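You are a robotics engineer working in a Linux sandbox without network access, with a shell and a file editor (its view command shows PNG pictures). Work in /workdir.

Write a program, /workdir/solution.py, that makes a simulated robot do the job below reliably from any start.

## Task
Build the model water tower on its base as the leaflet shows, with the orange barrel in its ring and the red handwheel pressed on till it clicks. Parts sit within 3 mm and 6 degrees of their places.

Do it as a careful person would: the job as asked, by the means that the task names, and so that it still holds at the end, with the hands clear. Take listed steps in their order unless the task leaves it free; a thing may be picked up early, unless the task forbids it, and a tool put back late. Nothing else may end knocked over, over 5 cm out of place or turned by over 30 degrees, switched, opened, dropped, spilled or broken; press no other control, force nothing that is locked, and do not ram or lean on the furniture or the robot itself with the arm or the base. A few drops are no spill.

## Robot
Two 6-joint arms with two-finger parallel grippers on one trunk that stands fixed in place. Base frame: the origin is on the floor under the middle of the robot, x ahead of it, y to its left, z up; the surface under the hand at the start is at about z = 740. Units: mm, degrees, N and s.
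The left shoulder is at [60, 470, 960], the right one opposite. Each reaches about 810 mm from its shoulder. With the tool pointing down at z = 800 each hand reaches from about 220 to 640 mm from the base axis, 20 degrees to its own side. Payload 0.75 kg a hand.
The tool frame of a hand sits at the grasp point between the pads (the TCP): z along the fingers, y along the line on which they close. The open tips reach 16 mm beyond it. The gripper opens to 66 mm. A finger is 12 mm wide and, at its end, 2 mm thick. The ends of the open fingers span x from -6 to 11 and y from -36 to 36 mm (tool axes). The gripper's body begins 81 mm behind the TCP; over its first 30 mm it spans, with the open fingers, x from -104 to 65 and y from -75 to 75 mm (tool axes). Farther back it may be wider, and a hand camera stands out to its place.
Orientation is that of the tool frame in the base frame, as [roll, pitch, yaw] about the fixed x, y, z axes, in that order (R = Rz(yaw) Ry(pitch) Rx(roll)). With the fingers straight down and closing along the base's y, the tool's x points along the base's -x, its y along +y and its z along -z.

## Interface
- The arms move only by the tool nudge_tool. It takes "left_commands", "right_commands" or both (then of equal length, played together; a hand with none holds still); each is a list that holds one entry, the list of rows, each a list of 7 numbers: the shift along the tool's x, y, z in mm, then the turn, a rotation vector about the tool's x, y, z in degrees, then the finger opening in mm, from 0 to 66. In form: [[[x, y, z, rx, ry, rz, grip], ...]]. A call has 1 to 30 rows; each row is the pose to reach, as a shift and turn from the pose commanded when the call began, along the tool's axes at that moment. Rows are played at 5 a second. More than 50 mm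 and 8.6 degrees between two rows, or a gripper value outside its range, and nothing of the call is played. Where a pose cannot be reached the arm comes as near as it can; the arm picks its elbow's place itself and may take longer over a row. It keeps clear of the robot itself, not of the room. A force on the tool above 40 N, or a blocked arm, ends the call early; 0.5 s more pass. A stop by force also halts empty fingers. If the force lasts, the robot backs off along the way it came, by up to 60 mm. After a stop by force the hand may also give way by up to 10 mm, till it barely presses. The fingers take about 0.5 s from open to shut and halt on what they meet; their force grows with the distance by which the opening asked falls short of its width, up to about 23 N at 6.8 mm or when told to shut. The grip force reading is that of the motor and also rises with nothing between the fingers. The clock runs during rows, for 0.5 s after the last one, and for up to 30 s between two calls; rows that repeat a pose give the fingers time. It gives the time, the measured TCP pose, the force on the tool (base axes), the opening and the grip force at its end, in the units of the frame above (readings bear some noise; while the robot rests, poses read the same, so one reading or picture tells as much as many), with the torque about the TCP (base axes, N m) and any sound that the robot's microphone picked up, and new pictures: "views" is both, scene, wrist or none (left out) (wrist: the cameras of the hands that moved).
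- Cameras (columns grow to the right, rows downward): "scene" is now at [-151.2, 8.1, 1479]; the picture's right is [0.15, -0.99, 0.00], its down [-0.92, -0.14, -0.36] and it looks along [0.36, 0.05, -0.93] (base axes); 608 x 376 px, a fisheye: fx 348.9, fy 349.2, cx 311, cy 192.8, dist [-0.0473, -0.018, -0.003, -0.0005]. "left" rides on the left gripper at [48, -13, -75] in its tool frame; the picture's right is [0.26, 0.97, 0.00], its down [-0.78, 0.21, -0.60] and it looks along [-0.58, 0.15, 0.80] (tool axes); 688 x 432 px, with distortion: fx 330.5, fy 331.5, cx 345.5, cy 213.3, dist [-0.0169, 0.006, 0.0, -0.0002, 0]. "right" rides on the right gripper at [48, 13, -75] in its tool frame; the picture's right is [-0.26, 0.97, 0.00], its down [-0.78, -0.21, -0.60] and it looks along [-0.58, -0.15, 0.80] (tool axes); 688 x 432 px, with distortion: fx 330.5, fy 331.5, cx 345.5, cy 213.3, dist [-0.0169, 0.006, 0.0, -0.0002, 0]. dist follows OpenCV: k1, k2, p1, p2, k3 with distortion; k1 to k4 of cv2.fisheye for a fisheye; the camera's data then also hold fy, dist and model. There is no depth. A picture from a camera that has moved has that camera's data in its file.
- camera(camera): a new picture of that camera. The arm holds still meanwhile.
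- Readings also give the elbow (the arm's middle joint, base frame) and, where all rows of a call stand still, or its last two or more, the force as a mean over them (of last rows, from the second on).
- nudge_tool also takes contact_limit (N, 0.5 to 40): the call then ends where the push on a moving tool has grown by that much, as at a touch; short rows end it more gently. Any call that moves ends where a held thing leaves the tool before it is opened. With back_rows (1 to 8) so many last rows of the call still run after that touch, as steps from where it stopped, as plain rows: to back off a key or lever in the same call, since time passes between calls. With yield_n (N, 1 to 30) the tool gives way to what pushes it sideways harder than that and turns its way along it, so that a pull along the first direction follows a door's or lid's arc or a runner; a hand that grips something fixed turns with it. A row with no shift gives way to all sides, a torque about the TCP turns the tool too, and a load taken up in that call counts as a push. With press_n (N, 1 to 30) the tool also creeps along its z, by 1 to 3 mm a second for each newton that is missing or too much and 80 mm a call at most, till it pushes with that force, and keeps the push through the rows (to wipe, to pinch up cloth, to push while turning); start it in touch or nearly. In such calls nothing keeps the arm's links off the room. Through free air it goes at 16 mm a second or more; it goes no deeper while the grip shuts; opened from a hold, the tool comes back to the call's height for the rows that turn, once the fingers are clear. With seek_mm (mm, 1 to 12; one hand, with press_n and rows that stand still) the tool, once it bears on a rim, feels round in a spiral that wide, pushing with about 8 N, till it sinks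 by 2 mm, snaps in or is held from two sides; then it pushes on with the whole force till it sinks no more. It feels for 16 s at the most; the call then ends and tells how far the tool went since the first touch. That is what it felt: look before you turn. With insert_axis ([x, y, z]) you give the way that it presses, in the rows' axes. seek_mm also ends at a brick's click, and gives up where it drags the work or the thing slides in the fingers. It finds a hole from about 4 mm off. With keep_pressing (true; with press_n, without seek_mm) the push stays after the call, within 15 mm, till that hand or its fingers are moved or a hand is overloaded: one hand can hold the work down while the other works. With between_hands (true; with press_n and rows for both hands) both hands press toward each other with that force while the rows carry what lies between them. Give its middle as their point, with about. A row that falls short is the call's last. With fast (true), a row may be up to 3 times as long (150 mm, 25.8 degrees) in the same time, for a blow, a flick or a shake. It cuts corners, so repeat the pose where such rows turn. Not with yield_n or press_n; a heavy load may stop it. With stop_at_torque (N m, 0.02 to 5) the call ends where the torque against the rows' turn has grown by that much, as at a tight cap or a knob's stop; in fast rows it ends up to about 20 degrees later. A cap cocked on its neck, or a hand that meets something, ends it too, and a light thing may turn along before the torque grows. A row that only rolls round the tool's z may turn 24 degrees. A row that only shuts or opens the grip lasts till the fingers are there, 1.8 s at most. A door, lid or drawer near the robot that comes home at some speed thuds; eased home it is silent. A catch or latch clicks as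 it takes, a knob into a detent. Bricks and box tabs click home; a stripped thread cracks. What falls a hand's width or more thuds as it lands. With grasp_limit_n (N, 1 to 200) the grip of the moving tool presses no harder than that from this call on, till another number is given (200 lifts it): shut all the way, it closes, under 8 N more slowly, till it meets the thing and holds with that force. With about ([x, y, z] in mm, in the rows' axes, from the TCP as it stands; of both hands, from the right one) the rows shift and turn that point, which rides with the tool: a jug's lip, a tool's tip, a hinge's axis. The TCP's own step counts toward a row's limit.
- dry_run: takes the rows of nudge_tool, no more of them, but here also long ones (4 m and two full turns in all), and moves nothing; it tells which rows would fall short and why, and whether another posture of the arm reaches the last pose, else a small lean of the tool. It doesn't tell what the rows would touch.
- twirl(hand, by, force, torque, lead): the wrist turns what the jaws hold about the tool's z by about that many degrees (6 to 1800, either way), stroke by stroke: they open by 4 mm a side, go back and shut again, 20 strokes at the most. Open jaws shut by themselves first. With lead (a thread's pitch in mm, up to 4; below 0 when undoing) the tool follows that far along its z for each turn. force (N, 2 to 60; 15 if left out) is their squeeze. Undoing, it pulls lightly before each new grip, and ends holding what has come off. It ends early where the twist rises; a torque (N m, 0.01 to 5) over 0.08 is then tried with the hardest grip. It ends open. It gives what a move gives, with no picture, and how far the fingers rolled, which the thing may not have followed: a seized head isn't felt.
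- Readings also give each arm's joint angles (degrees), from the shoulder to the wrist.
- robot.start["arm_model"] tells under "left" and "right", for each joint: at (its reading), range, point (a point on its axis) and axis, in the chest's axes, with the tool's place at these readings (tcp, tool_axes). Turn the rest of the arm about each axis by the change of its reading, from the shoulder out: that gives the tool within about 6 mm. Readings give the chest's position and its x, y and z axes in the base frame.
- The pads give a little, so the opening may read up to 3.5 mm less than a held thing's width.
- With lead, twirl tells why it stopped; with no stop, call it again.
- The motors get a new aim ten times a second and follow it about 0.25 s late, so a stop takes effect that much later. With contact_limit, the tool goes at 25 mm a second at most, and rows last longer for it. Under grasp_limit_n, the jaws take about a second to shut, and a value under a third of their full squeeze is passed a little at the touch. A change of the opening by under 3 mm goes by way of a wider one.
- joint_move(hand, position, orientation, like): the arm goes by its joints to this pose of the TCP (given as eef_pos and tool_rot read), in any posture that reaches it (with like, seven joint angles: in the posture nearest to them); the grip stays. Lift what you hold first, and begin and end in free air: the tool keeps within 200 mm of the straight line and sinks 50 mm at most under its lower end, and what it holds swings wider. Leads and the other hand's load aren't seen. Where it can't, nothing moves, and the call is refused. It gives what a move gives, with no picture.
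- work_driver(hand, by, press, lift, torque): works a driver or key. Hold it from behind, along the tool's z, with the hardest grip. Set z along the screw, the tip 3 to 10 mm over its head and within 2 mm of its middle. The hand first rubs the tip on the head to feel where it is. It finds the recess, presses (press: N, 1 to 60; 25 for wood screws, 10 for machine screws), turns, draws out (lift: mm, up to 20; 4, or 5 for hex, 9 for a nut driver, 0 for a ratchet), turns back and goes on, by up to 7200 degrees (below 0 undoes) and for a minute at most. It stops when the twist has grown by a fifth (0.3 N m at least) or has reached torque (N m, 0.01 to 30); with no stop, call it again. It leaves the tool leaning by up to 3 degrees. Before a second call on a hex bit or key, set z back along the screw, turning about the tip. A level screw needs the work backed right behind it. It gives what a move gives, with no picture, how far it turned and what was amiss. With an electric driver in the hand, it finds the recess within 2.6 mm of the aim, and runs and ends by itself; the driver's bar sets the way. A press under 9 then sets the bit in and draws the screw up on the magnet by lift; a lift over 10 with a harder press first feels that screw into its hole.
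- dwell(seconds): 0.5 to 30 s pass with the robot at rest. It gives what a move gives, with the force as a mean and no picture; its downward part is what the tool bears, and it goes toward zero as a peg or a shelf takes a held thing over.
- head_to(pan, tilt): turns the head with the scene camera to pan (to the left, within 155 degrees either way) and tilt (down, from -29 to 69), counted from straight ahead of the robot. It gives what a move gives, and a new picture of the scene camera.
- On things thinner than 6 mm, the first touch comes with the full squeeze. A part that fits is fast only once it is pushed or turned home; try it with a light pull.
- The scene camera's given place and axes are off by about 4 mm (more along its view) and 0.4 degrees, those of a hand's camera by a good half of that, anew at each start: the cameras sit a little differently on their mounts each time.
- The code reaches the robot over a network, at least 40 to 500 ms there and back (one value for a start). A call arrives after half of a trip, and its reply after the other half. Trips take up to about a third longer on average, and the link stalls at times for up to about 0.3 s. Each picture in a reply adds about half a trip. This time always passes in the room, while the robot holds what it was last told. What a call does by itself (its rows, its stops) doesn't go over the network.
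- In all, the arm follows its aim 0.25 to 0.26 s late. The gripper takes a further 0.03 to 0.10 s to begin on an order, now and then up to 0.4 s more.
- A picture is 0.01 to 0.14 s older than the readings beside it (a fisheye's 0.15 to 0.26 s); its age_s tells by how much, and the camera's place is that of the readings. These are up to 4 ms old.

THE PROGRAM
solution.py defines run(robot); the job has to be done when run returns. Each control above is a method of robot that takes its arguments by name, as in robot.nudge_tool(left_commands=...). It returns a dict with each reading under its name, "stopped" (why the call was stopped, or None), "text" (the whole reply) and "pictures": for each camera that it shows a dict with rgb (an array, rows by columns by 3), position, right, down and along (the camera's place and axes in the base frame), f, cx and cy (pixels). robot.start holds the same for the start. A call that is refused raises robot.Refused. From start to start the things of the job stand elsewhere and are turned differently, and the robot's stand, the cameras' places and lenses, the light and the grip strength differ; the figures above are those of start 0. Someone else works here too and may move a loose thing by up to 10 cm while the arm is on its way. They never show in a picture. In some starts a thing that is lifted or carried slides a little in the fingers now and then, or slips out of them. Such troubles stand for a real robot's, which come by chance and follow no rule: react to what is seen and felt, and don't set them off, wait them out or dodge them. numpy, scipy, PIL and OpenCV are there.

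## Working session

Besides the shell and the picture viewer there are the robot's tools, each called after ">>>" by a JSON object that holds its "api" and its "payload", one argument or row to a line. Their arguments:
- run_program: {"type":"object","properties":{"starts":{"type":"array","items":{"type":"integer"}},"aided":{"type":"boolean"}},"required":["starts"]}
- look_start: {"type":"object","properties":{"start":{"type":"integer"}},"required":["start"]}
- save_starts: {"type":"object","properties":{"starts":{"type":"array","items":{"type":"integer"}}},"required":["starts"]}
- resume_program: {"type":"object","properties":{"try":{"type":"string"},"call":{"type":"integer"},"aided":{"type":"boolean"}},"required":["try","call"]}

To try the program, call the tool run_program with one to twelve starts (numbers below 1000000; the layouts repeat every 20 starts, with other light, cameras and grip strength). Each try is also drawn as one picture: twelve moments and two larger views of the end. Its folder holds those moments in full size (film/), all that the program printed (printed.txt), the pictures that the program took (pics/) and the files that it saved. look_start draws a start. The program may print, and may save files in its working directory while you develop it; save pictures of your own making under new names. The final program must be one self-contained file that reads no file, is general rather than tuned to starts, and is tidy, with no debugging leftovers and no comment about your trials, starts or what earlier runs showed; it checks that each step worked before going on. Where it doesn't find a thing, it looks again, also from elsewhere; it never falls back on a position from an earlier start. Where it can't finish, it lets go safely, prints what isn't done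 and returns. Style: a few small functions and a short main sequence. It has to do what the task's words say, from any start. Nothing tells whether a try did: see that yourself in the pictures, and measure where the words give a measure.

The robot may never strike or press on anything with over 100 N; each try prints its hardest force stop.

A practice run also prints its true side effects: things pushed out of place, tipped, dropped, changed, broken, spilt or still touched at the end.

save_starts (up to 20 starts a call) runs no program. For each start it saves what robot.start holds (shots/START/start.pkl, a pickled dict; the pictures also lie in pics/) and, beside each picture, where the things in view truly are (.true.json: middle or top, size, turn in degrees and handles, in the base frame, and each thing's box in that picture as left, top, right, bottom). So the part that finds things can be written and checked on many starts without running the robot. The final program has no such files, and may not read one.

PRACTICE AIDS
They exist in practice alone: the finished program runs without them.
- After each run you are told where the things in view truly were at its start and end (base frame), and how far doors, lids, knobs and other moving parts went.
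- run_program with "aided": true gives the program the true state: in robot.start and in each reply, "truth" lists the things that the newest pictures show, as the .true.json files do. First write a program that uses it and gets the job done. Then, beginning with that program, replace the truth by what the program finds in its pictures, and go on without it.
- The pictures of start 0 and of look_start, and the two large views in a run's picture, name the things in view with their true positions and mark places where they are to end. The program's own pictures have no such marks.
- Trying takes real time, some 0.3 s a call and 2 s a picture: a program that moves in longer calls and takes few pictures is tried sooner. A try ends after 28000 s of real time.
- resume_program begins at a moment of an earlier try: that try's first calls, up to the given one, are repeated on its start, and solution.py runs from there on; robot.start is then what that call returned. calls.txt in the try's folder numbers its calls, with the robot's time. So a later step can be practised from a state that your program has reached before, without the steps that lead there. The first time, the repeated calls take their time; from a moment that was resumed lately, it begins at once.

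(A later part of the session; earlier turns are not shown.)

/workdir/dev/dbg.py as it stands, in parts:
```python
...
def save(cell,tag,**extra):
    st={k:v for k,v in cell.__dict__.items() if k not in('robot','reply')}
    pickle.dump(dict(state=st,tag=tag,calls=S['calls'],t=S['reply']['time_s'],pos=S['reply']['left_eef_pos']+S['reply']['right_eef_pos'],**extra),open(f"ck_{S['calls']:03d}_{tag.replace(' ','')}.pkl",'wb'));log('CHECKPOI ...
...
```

View /workdir/runs/034_start305/film.png

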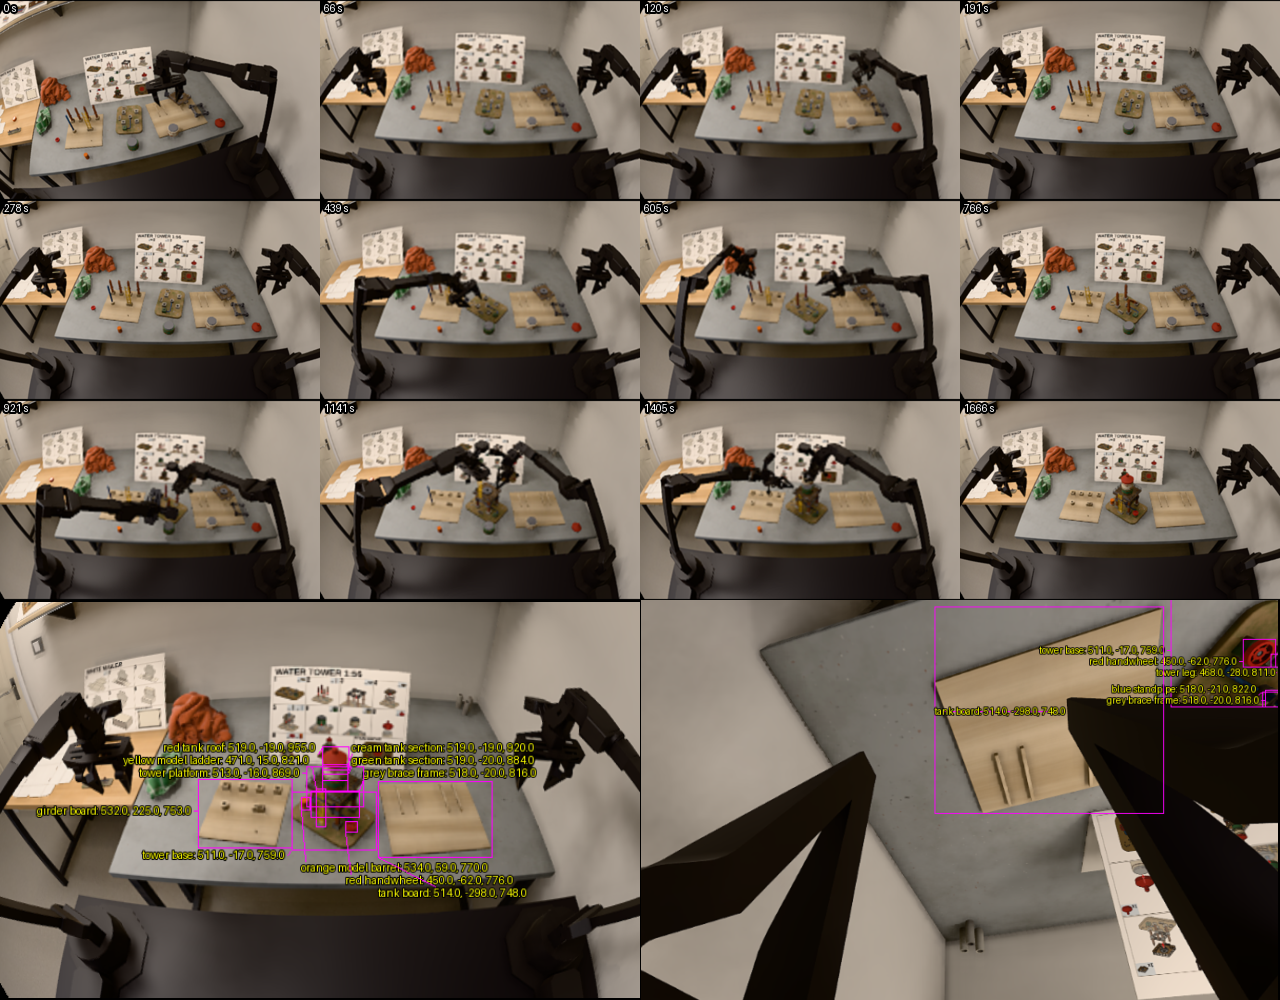

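```bash
cd /workdir; python - <<'E'
from PIL import Image, ImageDraw
n=['247_left','249_left','252_left','255_left','259_right','260_left','264_right','265_left','274_right']
M=Image.new('RGB',(688*3,432*3))
for i,k in enumerate(n):
    im=Image.open(f'runs/034_start305/pics/{k}.png').convert('RGB'); ImageDraw.Draw(im).text((5,5),k,fill=(255,255,0)); M.paste(im,(688*(i%3),432*(i//3)))
M.resize((1548,972)).save('dev/m305_stop.png')
E
cat runs/034_start305/pics/260_left.json; echo; cat runs/034_start305/pics/255_left.json; sed -n 225,246p runs/034_start305/calls.txt; head -3 runs/034_start305/calls.txt
```

```text
{"position": [396.3, 10.5, 930.8], "right": [0.4281, 0.8986, -0.0962], "down": [0.4044, -0.0954, 0.9096], "along": [0.8082, -0.4283, -0.4043], "f": 330.5, "cx": 345.5, "cy": 213.3, "fy": 331.5, "dist": [-0.0169, 0.006, 0.0, -0.0002, 0], "model": "radial", "age_s": 0.045}
{"position": [607.9, 323.1, 925.7], "right": [0.9876, 0.0842, -0.1321], "down": [0.1551, -0.4108, 0.8984], "along": [0.0214, -0.9078, -0.4188], "f": 330.5, "cx": 345.5, "cy": 213.3, "fy": 331.5, "dist": [-0.0169, 0.006, 0.0, -0.0002, 0], "model": "radial", "age_s": 0.052}225 635.5 s nudge_tool
226 636.7 s nudge_tool
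227 637.2 s camera
228 637.9 s camera
229 639.7 s nudge_tool
230 641.4 s nudge_tool
231 645.9 s nudge_tool
232 647.5 s nudge_tool
233 649.0 s nudge_tool
234 650.2 s nudge_tool
235 652.8 s nudge_tool
236 655.2 s nudge_tool
237 655.7 s camera
238 658.1 s nudge_tool
239 658.5 s camera
240 661.1 s nudge_tool
241 663.1 s nudge_tool
242 663.6 s camera
243 671.4 s nudge_tool
244 672.8 s nudge_tool
245 673.2 s camera
246 675.4 s nudge_tool
1 1.4 s joint_move
2 3.2 s joint_move
3 6.7 s nudge_tool
```

View /workdir/dev/m305_stop.png

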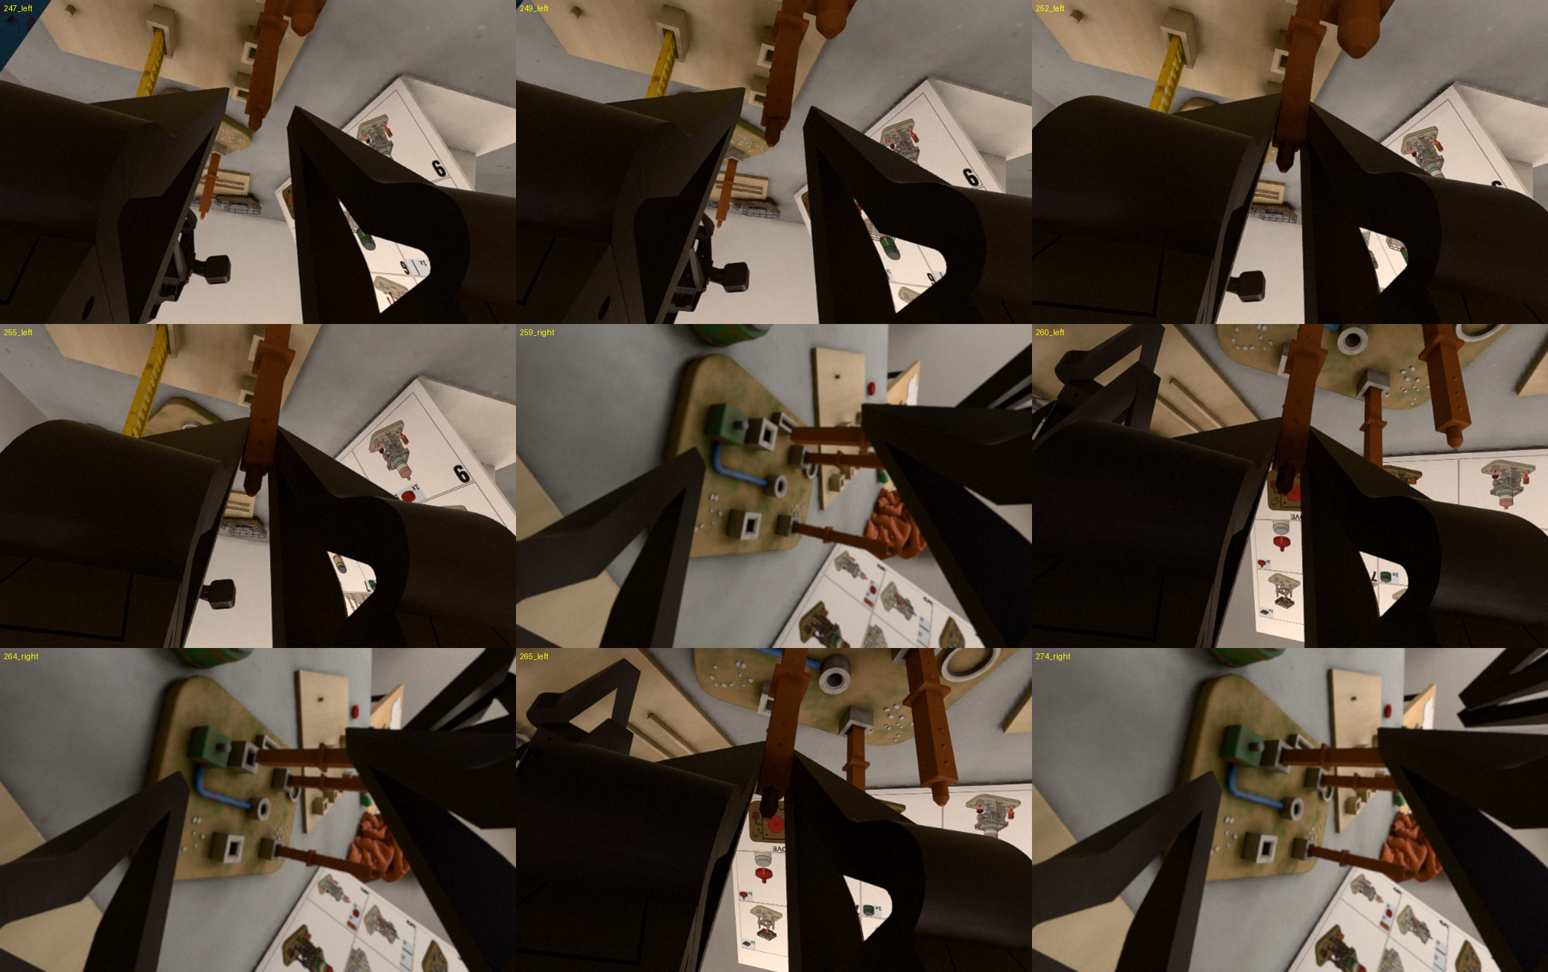

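```bash
cd /workdir; ls runs/034_start305/pics | grep png | awk -F_ '$1>=274 && $1<=325' | tr '\n' ' '; python - <<'E'
from PIL import Image, ImageDraw
import glob,os
n=[os.path.basename(p)[:-4] for p in sorted(glob.glob('runs/034_start305/pics/*.png')) if 279<=int(os.path.basename(p)[:3])<=320][:12]
M=Image.new('RGB',(688*3,432*4))
for i,k in enumerate(n):
    im=Image.open(f'runs/034_start305/pics/{k}.png').convert('RGB'); ImageDraw.Draw(im).text((5,5),k,fill=(255,255,0)); M.paste(im,(688*(i%3),432*(i//3)))
M.resize((1548,1296)).save('dev/m305_stop2.png')
E
```

```text
274_right.png 276_right.png 279_left.png 283_left.png 286_left.png 288_left.png 291_left.png 294_left.png 305_right.png 309_left.png 311_right.png 314_right.png 317_scene.png 319_left.png 321_left.png 323_right.png 
```

View /workdir/dev/m305_stop2.png

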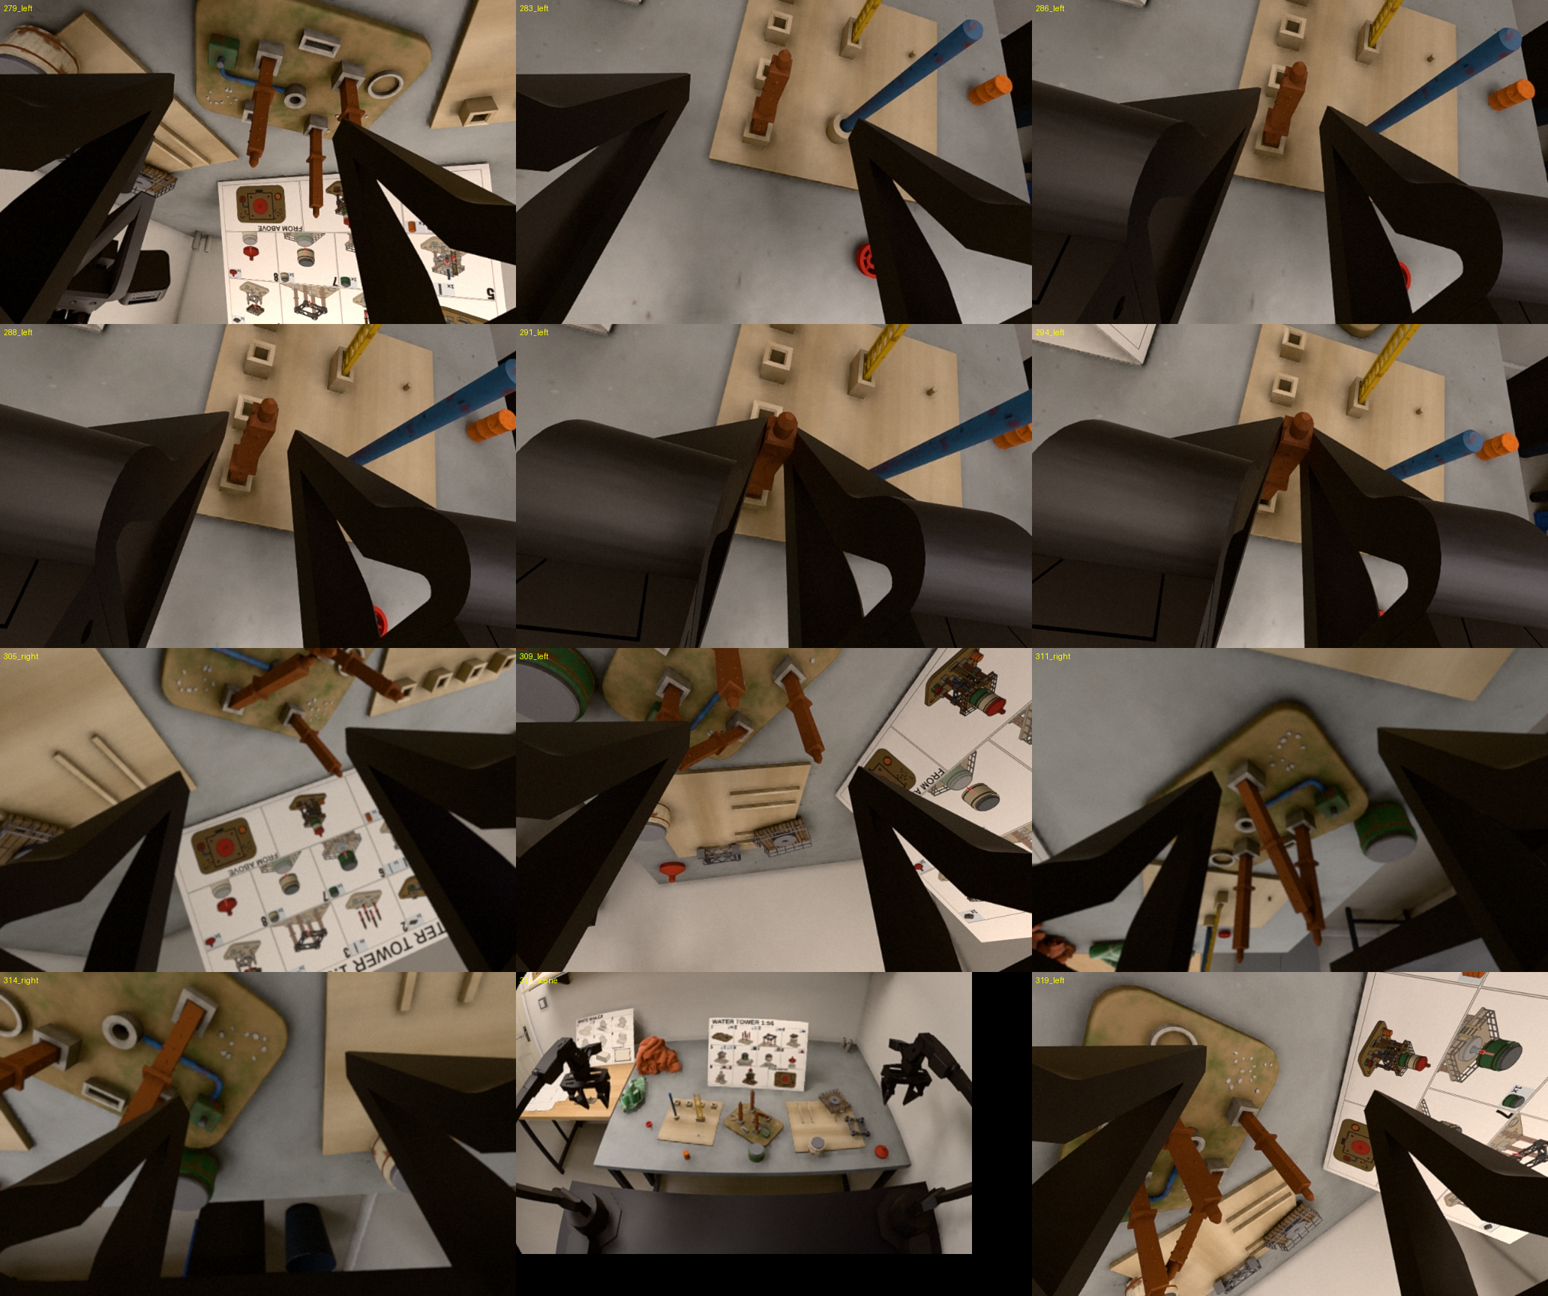

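```bash
cd /workdir; python - <<'E'
from PIL import Image, ImageDraw
import glob,os
n=[os.path.basename(p)[:-4] for p in sorted(glob.glob('runs/034_start305/pics/*.png')) if 321<=int(os.path.basename(p)[:3])<=400]
print(n)
n=n[:20]
M=Image.new('RGB',(688*4,432*5))
for i,k in enumerate(n):
    im=Image.open(f'runs/034_start305/pics/{k}.png').convert('RGB'); ImageDraw.Draw(im).text((5,5),k,fill=(255,255,0)); M.paste(im,(688*(i%4),432*(i//4)))
M.resize((1788,1404)).save('dev/m305_stop3.png')
E
for d in runs/034_*; do echo "$d: $(cat $d/printed.txt | tr '\n' '|')"; done
```

```text
['321_left', '323_right', '326_left', '328_right', '331_left', '333_right', '335_right', '337_right', '339_right', '341_right', '344_left', '347_scene', '349_right', '352_right', '354_right', '360_right', '363_left', '364_right', '366_left', '367_right', '377_left', '380_right', '382_right', '385_right', '388_right', '390_right', '394_right', '398_left', '399_right']
runs/034_start302: The water tower is built.|
runs/034_start303: The water tower is built.|
runs/034_start304: the wheel is not where it should be; trying again|The water tower is built.|
runs/034_start305: the left arm was stopped: stopped in row 1 (left hand): the held thing left the tool; the commanded pose is now the measured one; trying again|The water tower is built.|
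runs/034_start308: The water tower is built.|
runs/034_start309: The water tower is built.|
runs/034_start312: the green is not where it should be; trying again|The water tower is built.|
runs/034_start314: The water tower is built.|
runs/034_start315: The water tower is built.|
runs/034_start316: The water tower is built.|
runs/034_start317: The water tower is built.|
runs/034_start318: The water tower is built.|
```

View /workdir/dev/m305_stop3.png

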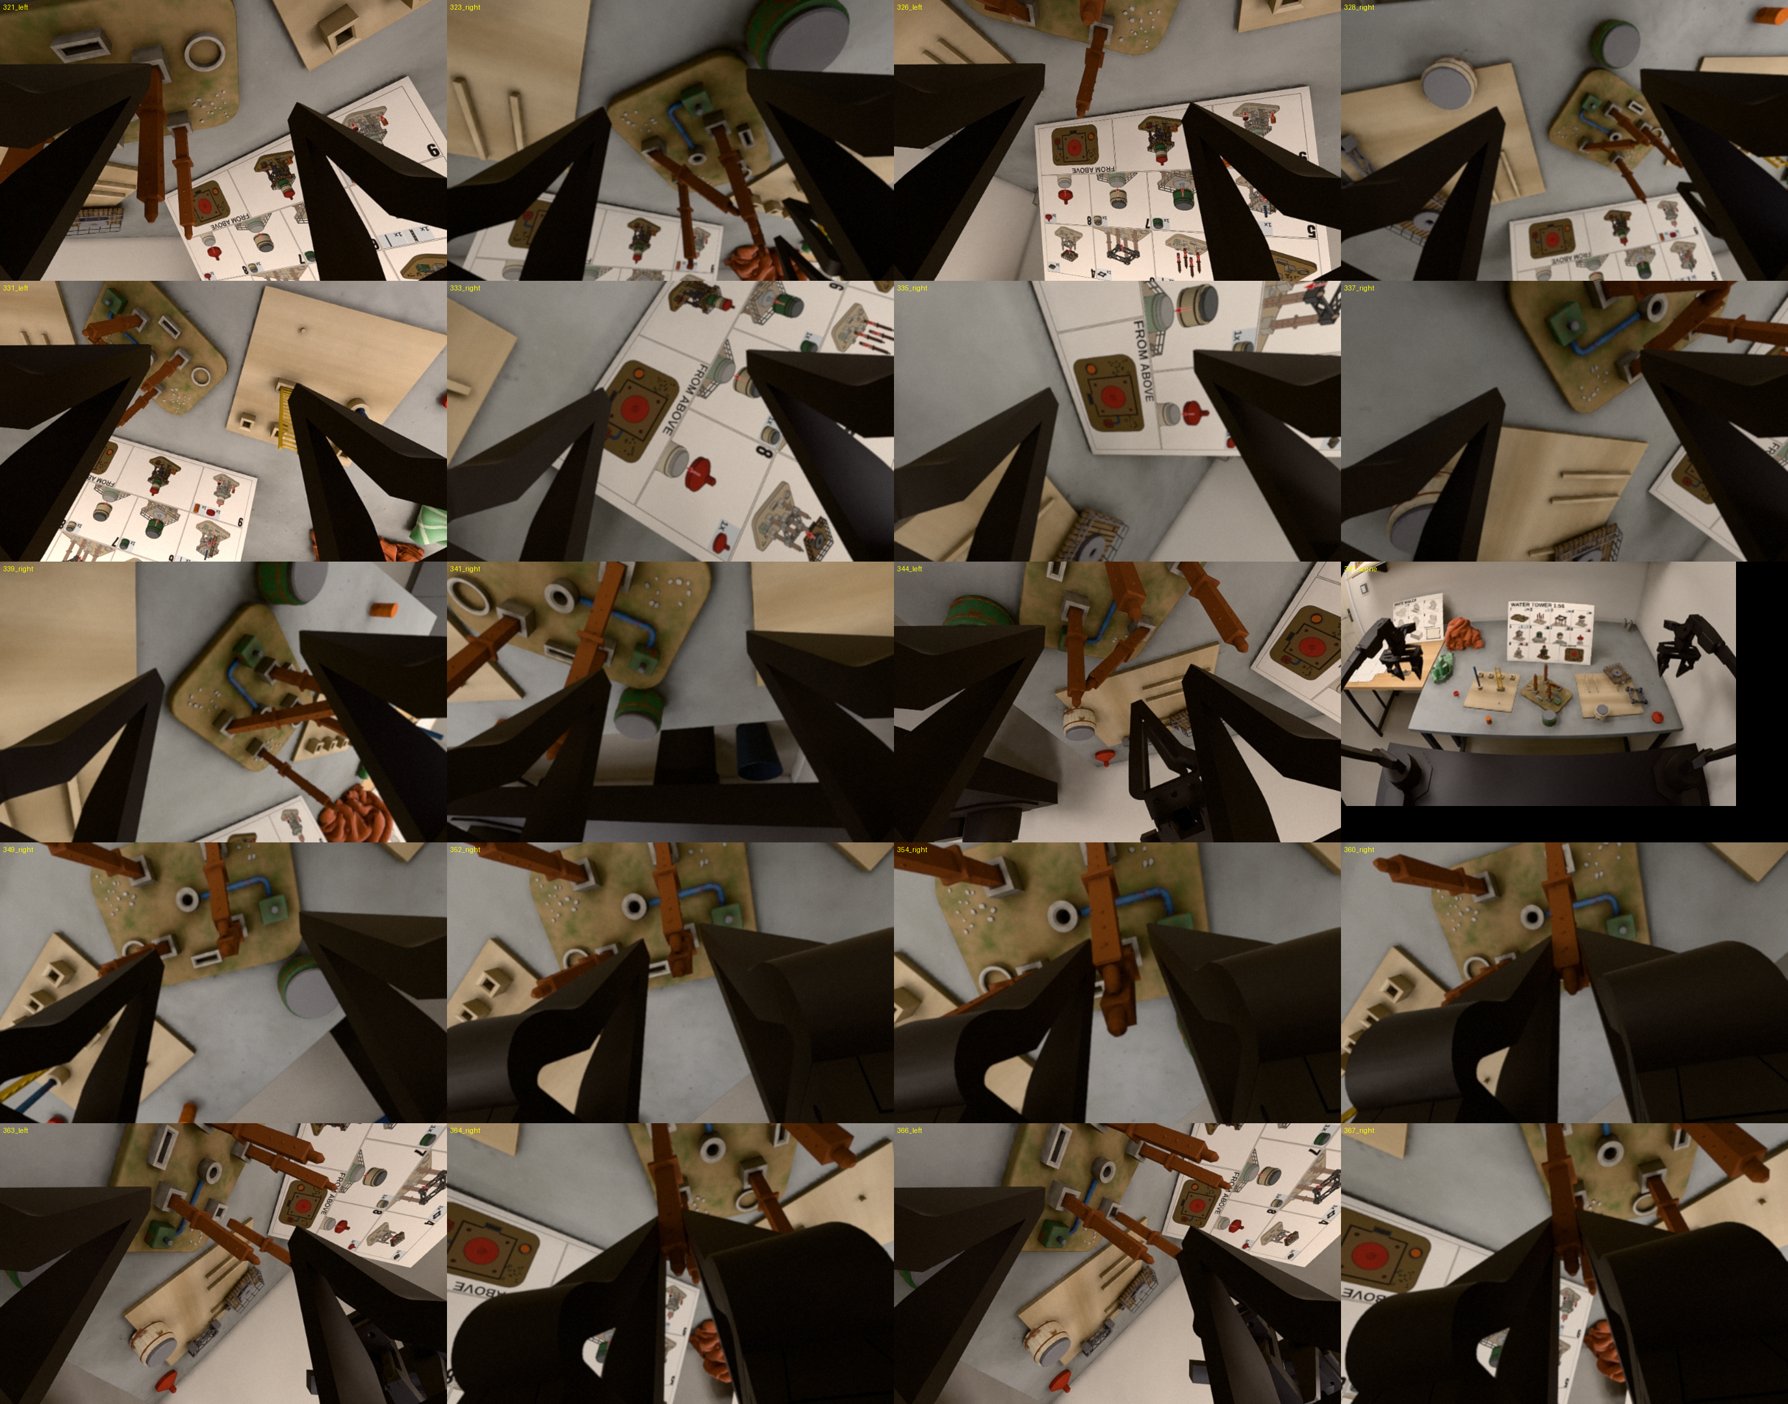

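```bash
cd /workdir; grep -n "is not where it should be" -B14 -A8 solution.py; python - <<'E'
from PIL import Image, ImageDraw
import glob,os
for s in (304,312):
    fs=sorted(glob.glob(f'runs/034_start{s}/film/*.png'))
    ims=[Image.open(f).convert('RGB') for f in fs]
    w,h=ims[0].size
    box=(int(w*.2),int(h*.25),int(w*.9),int(h*.85))
    cw,ch=box[2]-box[0],box[3]-box[1]
    M=Image.new('RGB',(cw*4,ch*3))
    for i,(f,im) in enumerate(zip(fs,ims)):
        c=im.crop(box); ImageDraw.Draw(c).text((4,4),f'{s} '+os.path.basename(f),fill=(255,255,0)); M.paste(c,(cw*(i%4),ch*(i//4)))
    print(M.size); M.save(f'dev/m{s}_film.png')
E
```

```text
887-JOINT_STEPS = np.array([size * unit(np.array(step)) / JOINT_SWAY for size in (6, 18)
888-                        for step in product((-1, 0, 1), repeat=6) if 0 < np.count_nonzero(step) < 4])
889-WIGGLE = np.array([(0.45 * np.sin(a), 0, 0.6 + 0.7 * np.cos(a), 0, 0, 0) for a in np.radians(range(0, 1000, 60))])
890-GRID = 4
891-BENCH_X, BENCH_Y = range(255, 800, GRID), range(-640, 560, GRID)
892-BENCH = np.array(list(product(BENCH_X, BENCH_Y, [TABLE])), float)
893-
894-
895-class Trouble(Exception):
896-    """A step didn't go as it should."""
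897-
898-
899-class Lost(Trouble):
900-    def __init__(self, name):
901:        super().__init__(f'the {name} is not where it should be')
902-        self.name = name
903-
904-
905-def clearance(scene, centres, radii, floor=TABLE):
906-    """The least gap between each set of balls and the table or the hulls of a scene, up to FAR."""
907-    gaps = np.minimum(centres[..., 2] - floor - radii, FAR)
908-    radii = np.broadcast_to(radii, gaps.shape)
909-    for hulls, T in scene:
(1792, 720)
(1792, 720)
```

View /workdir/dev/m304_film.png

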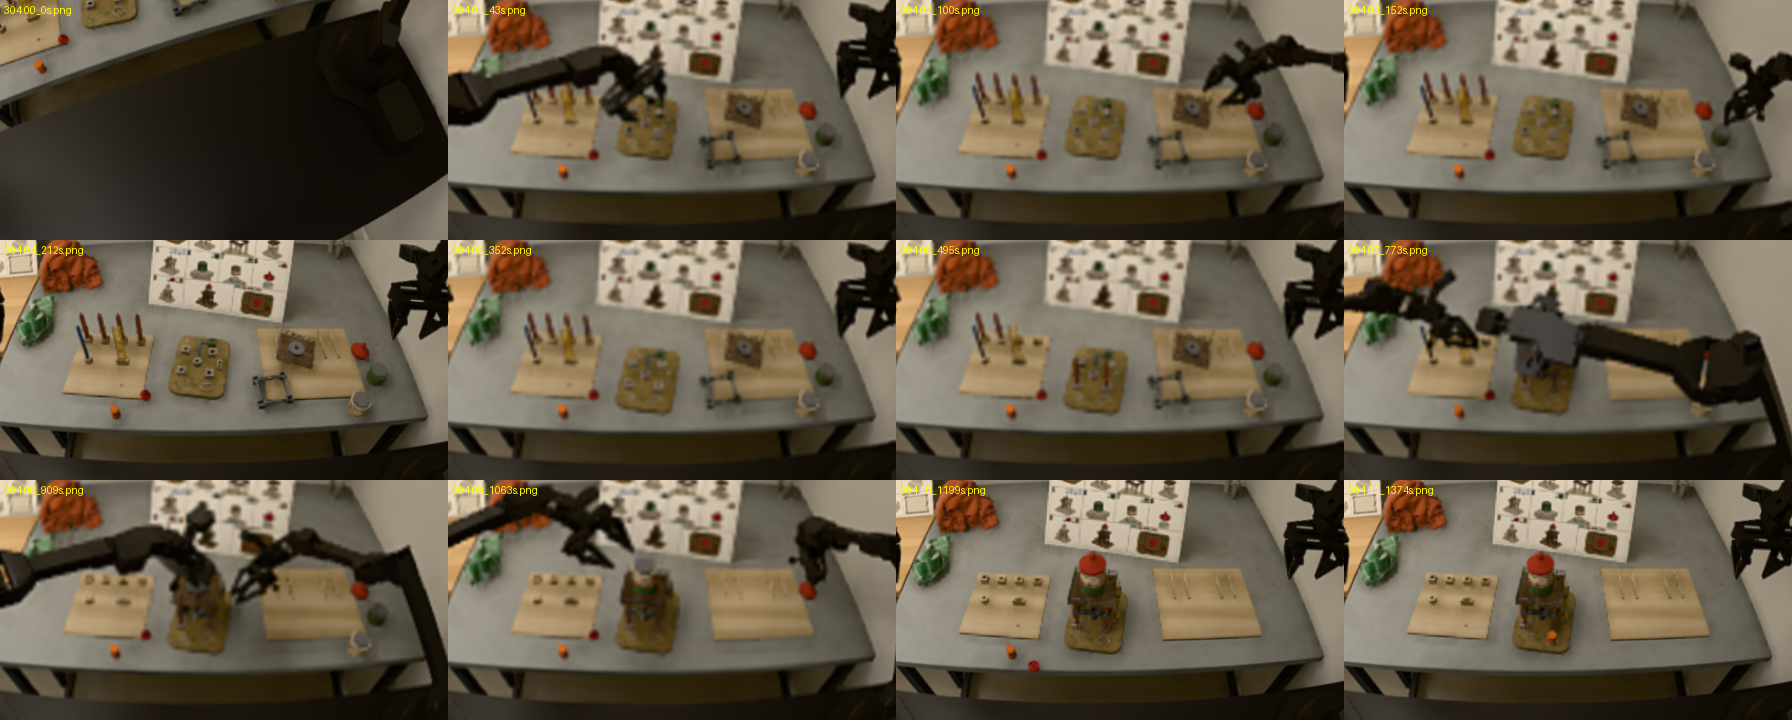

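View /workdir/dev/m312_film.png

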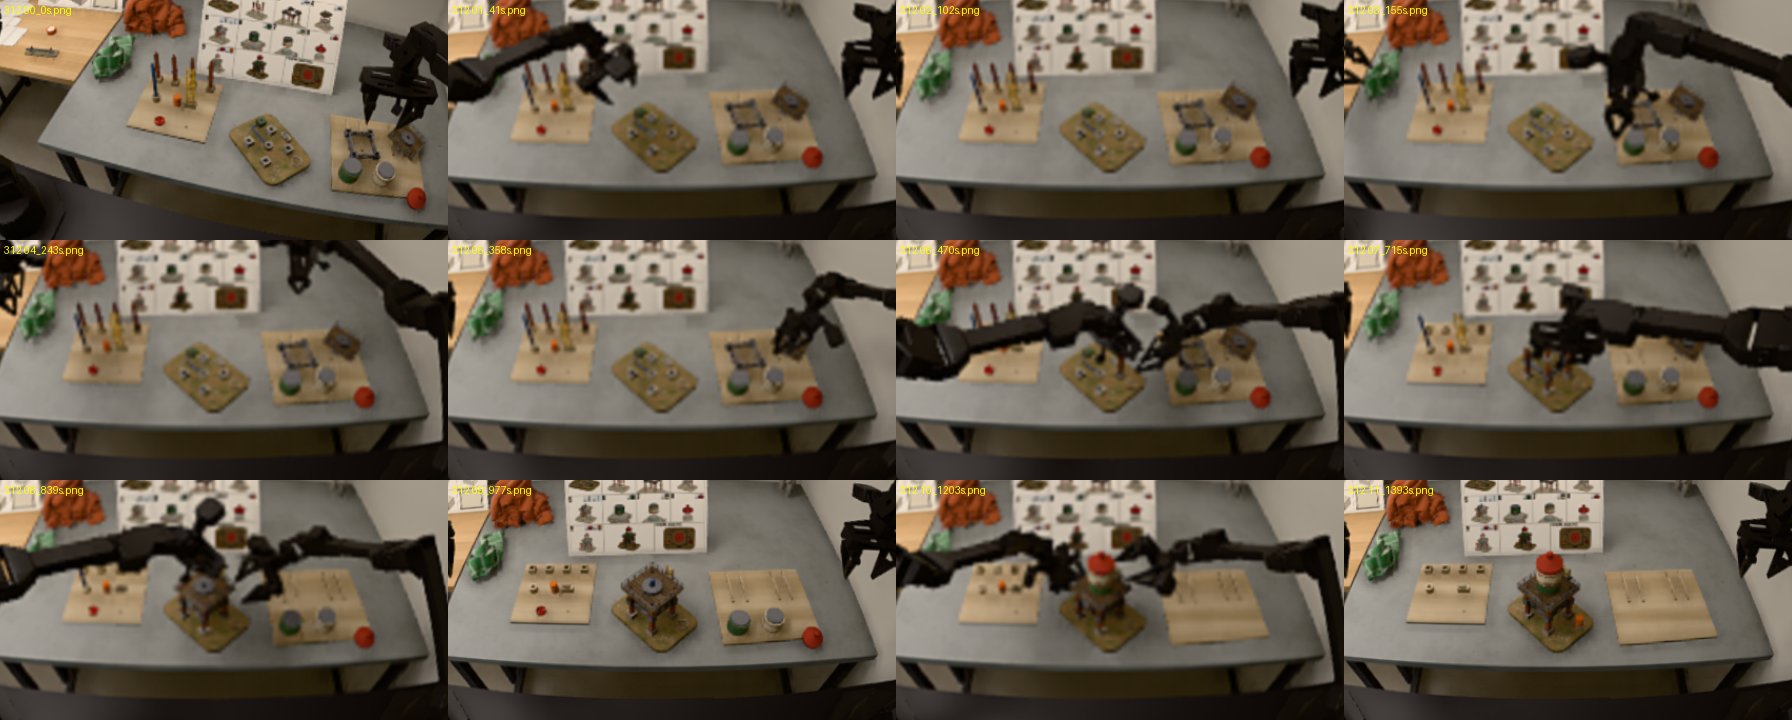

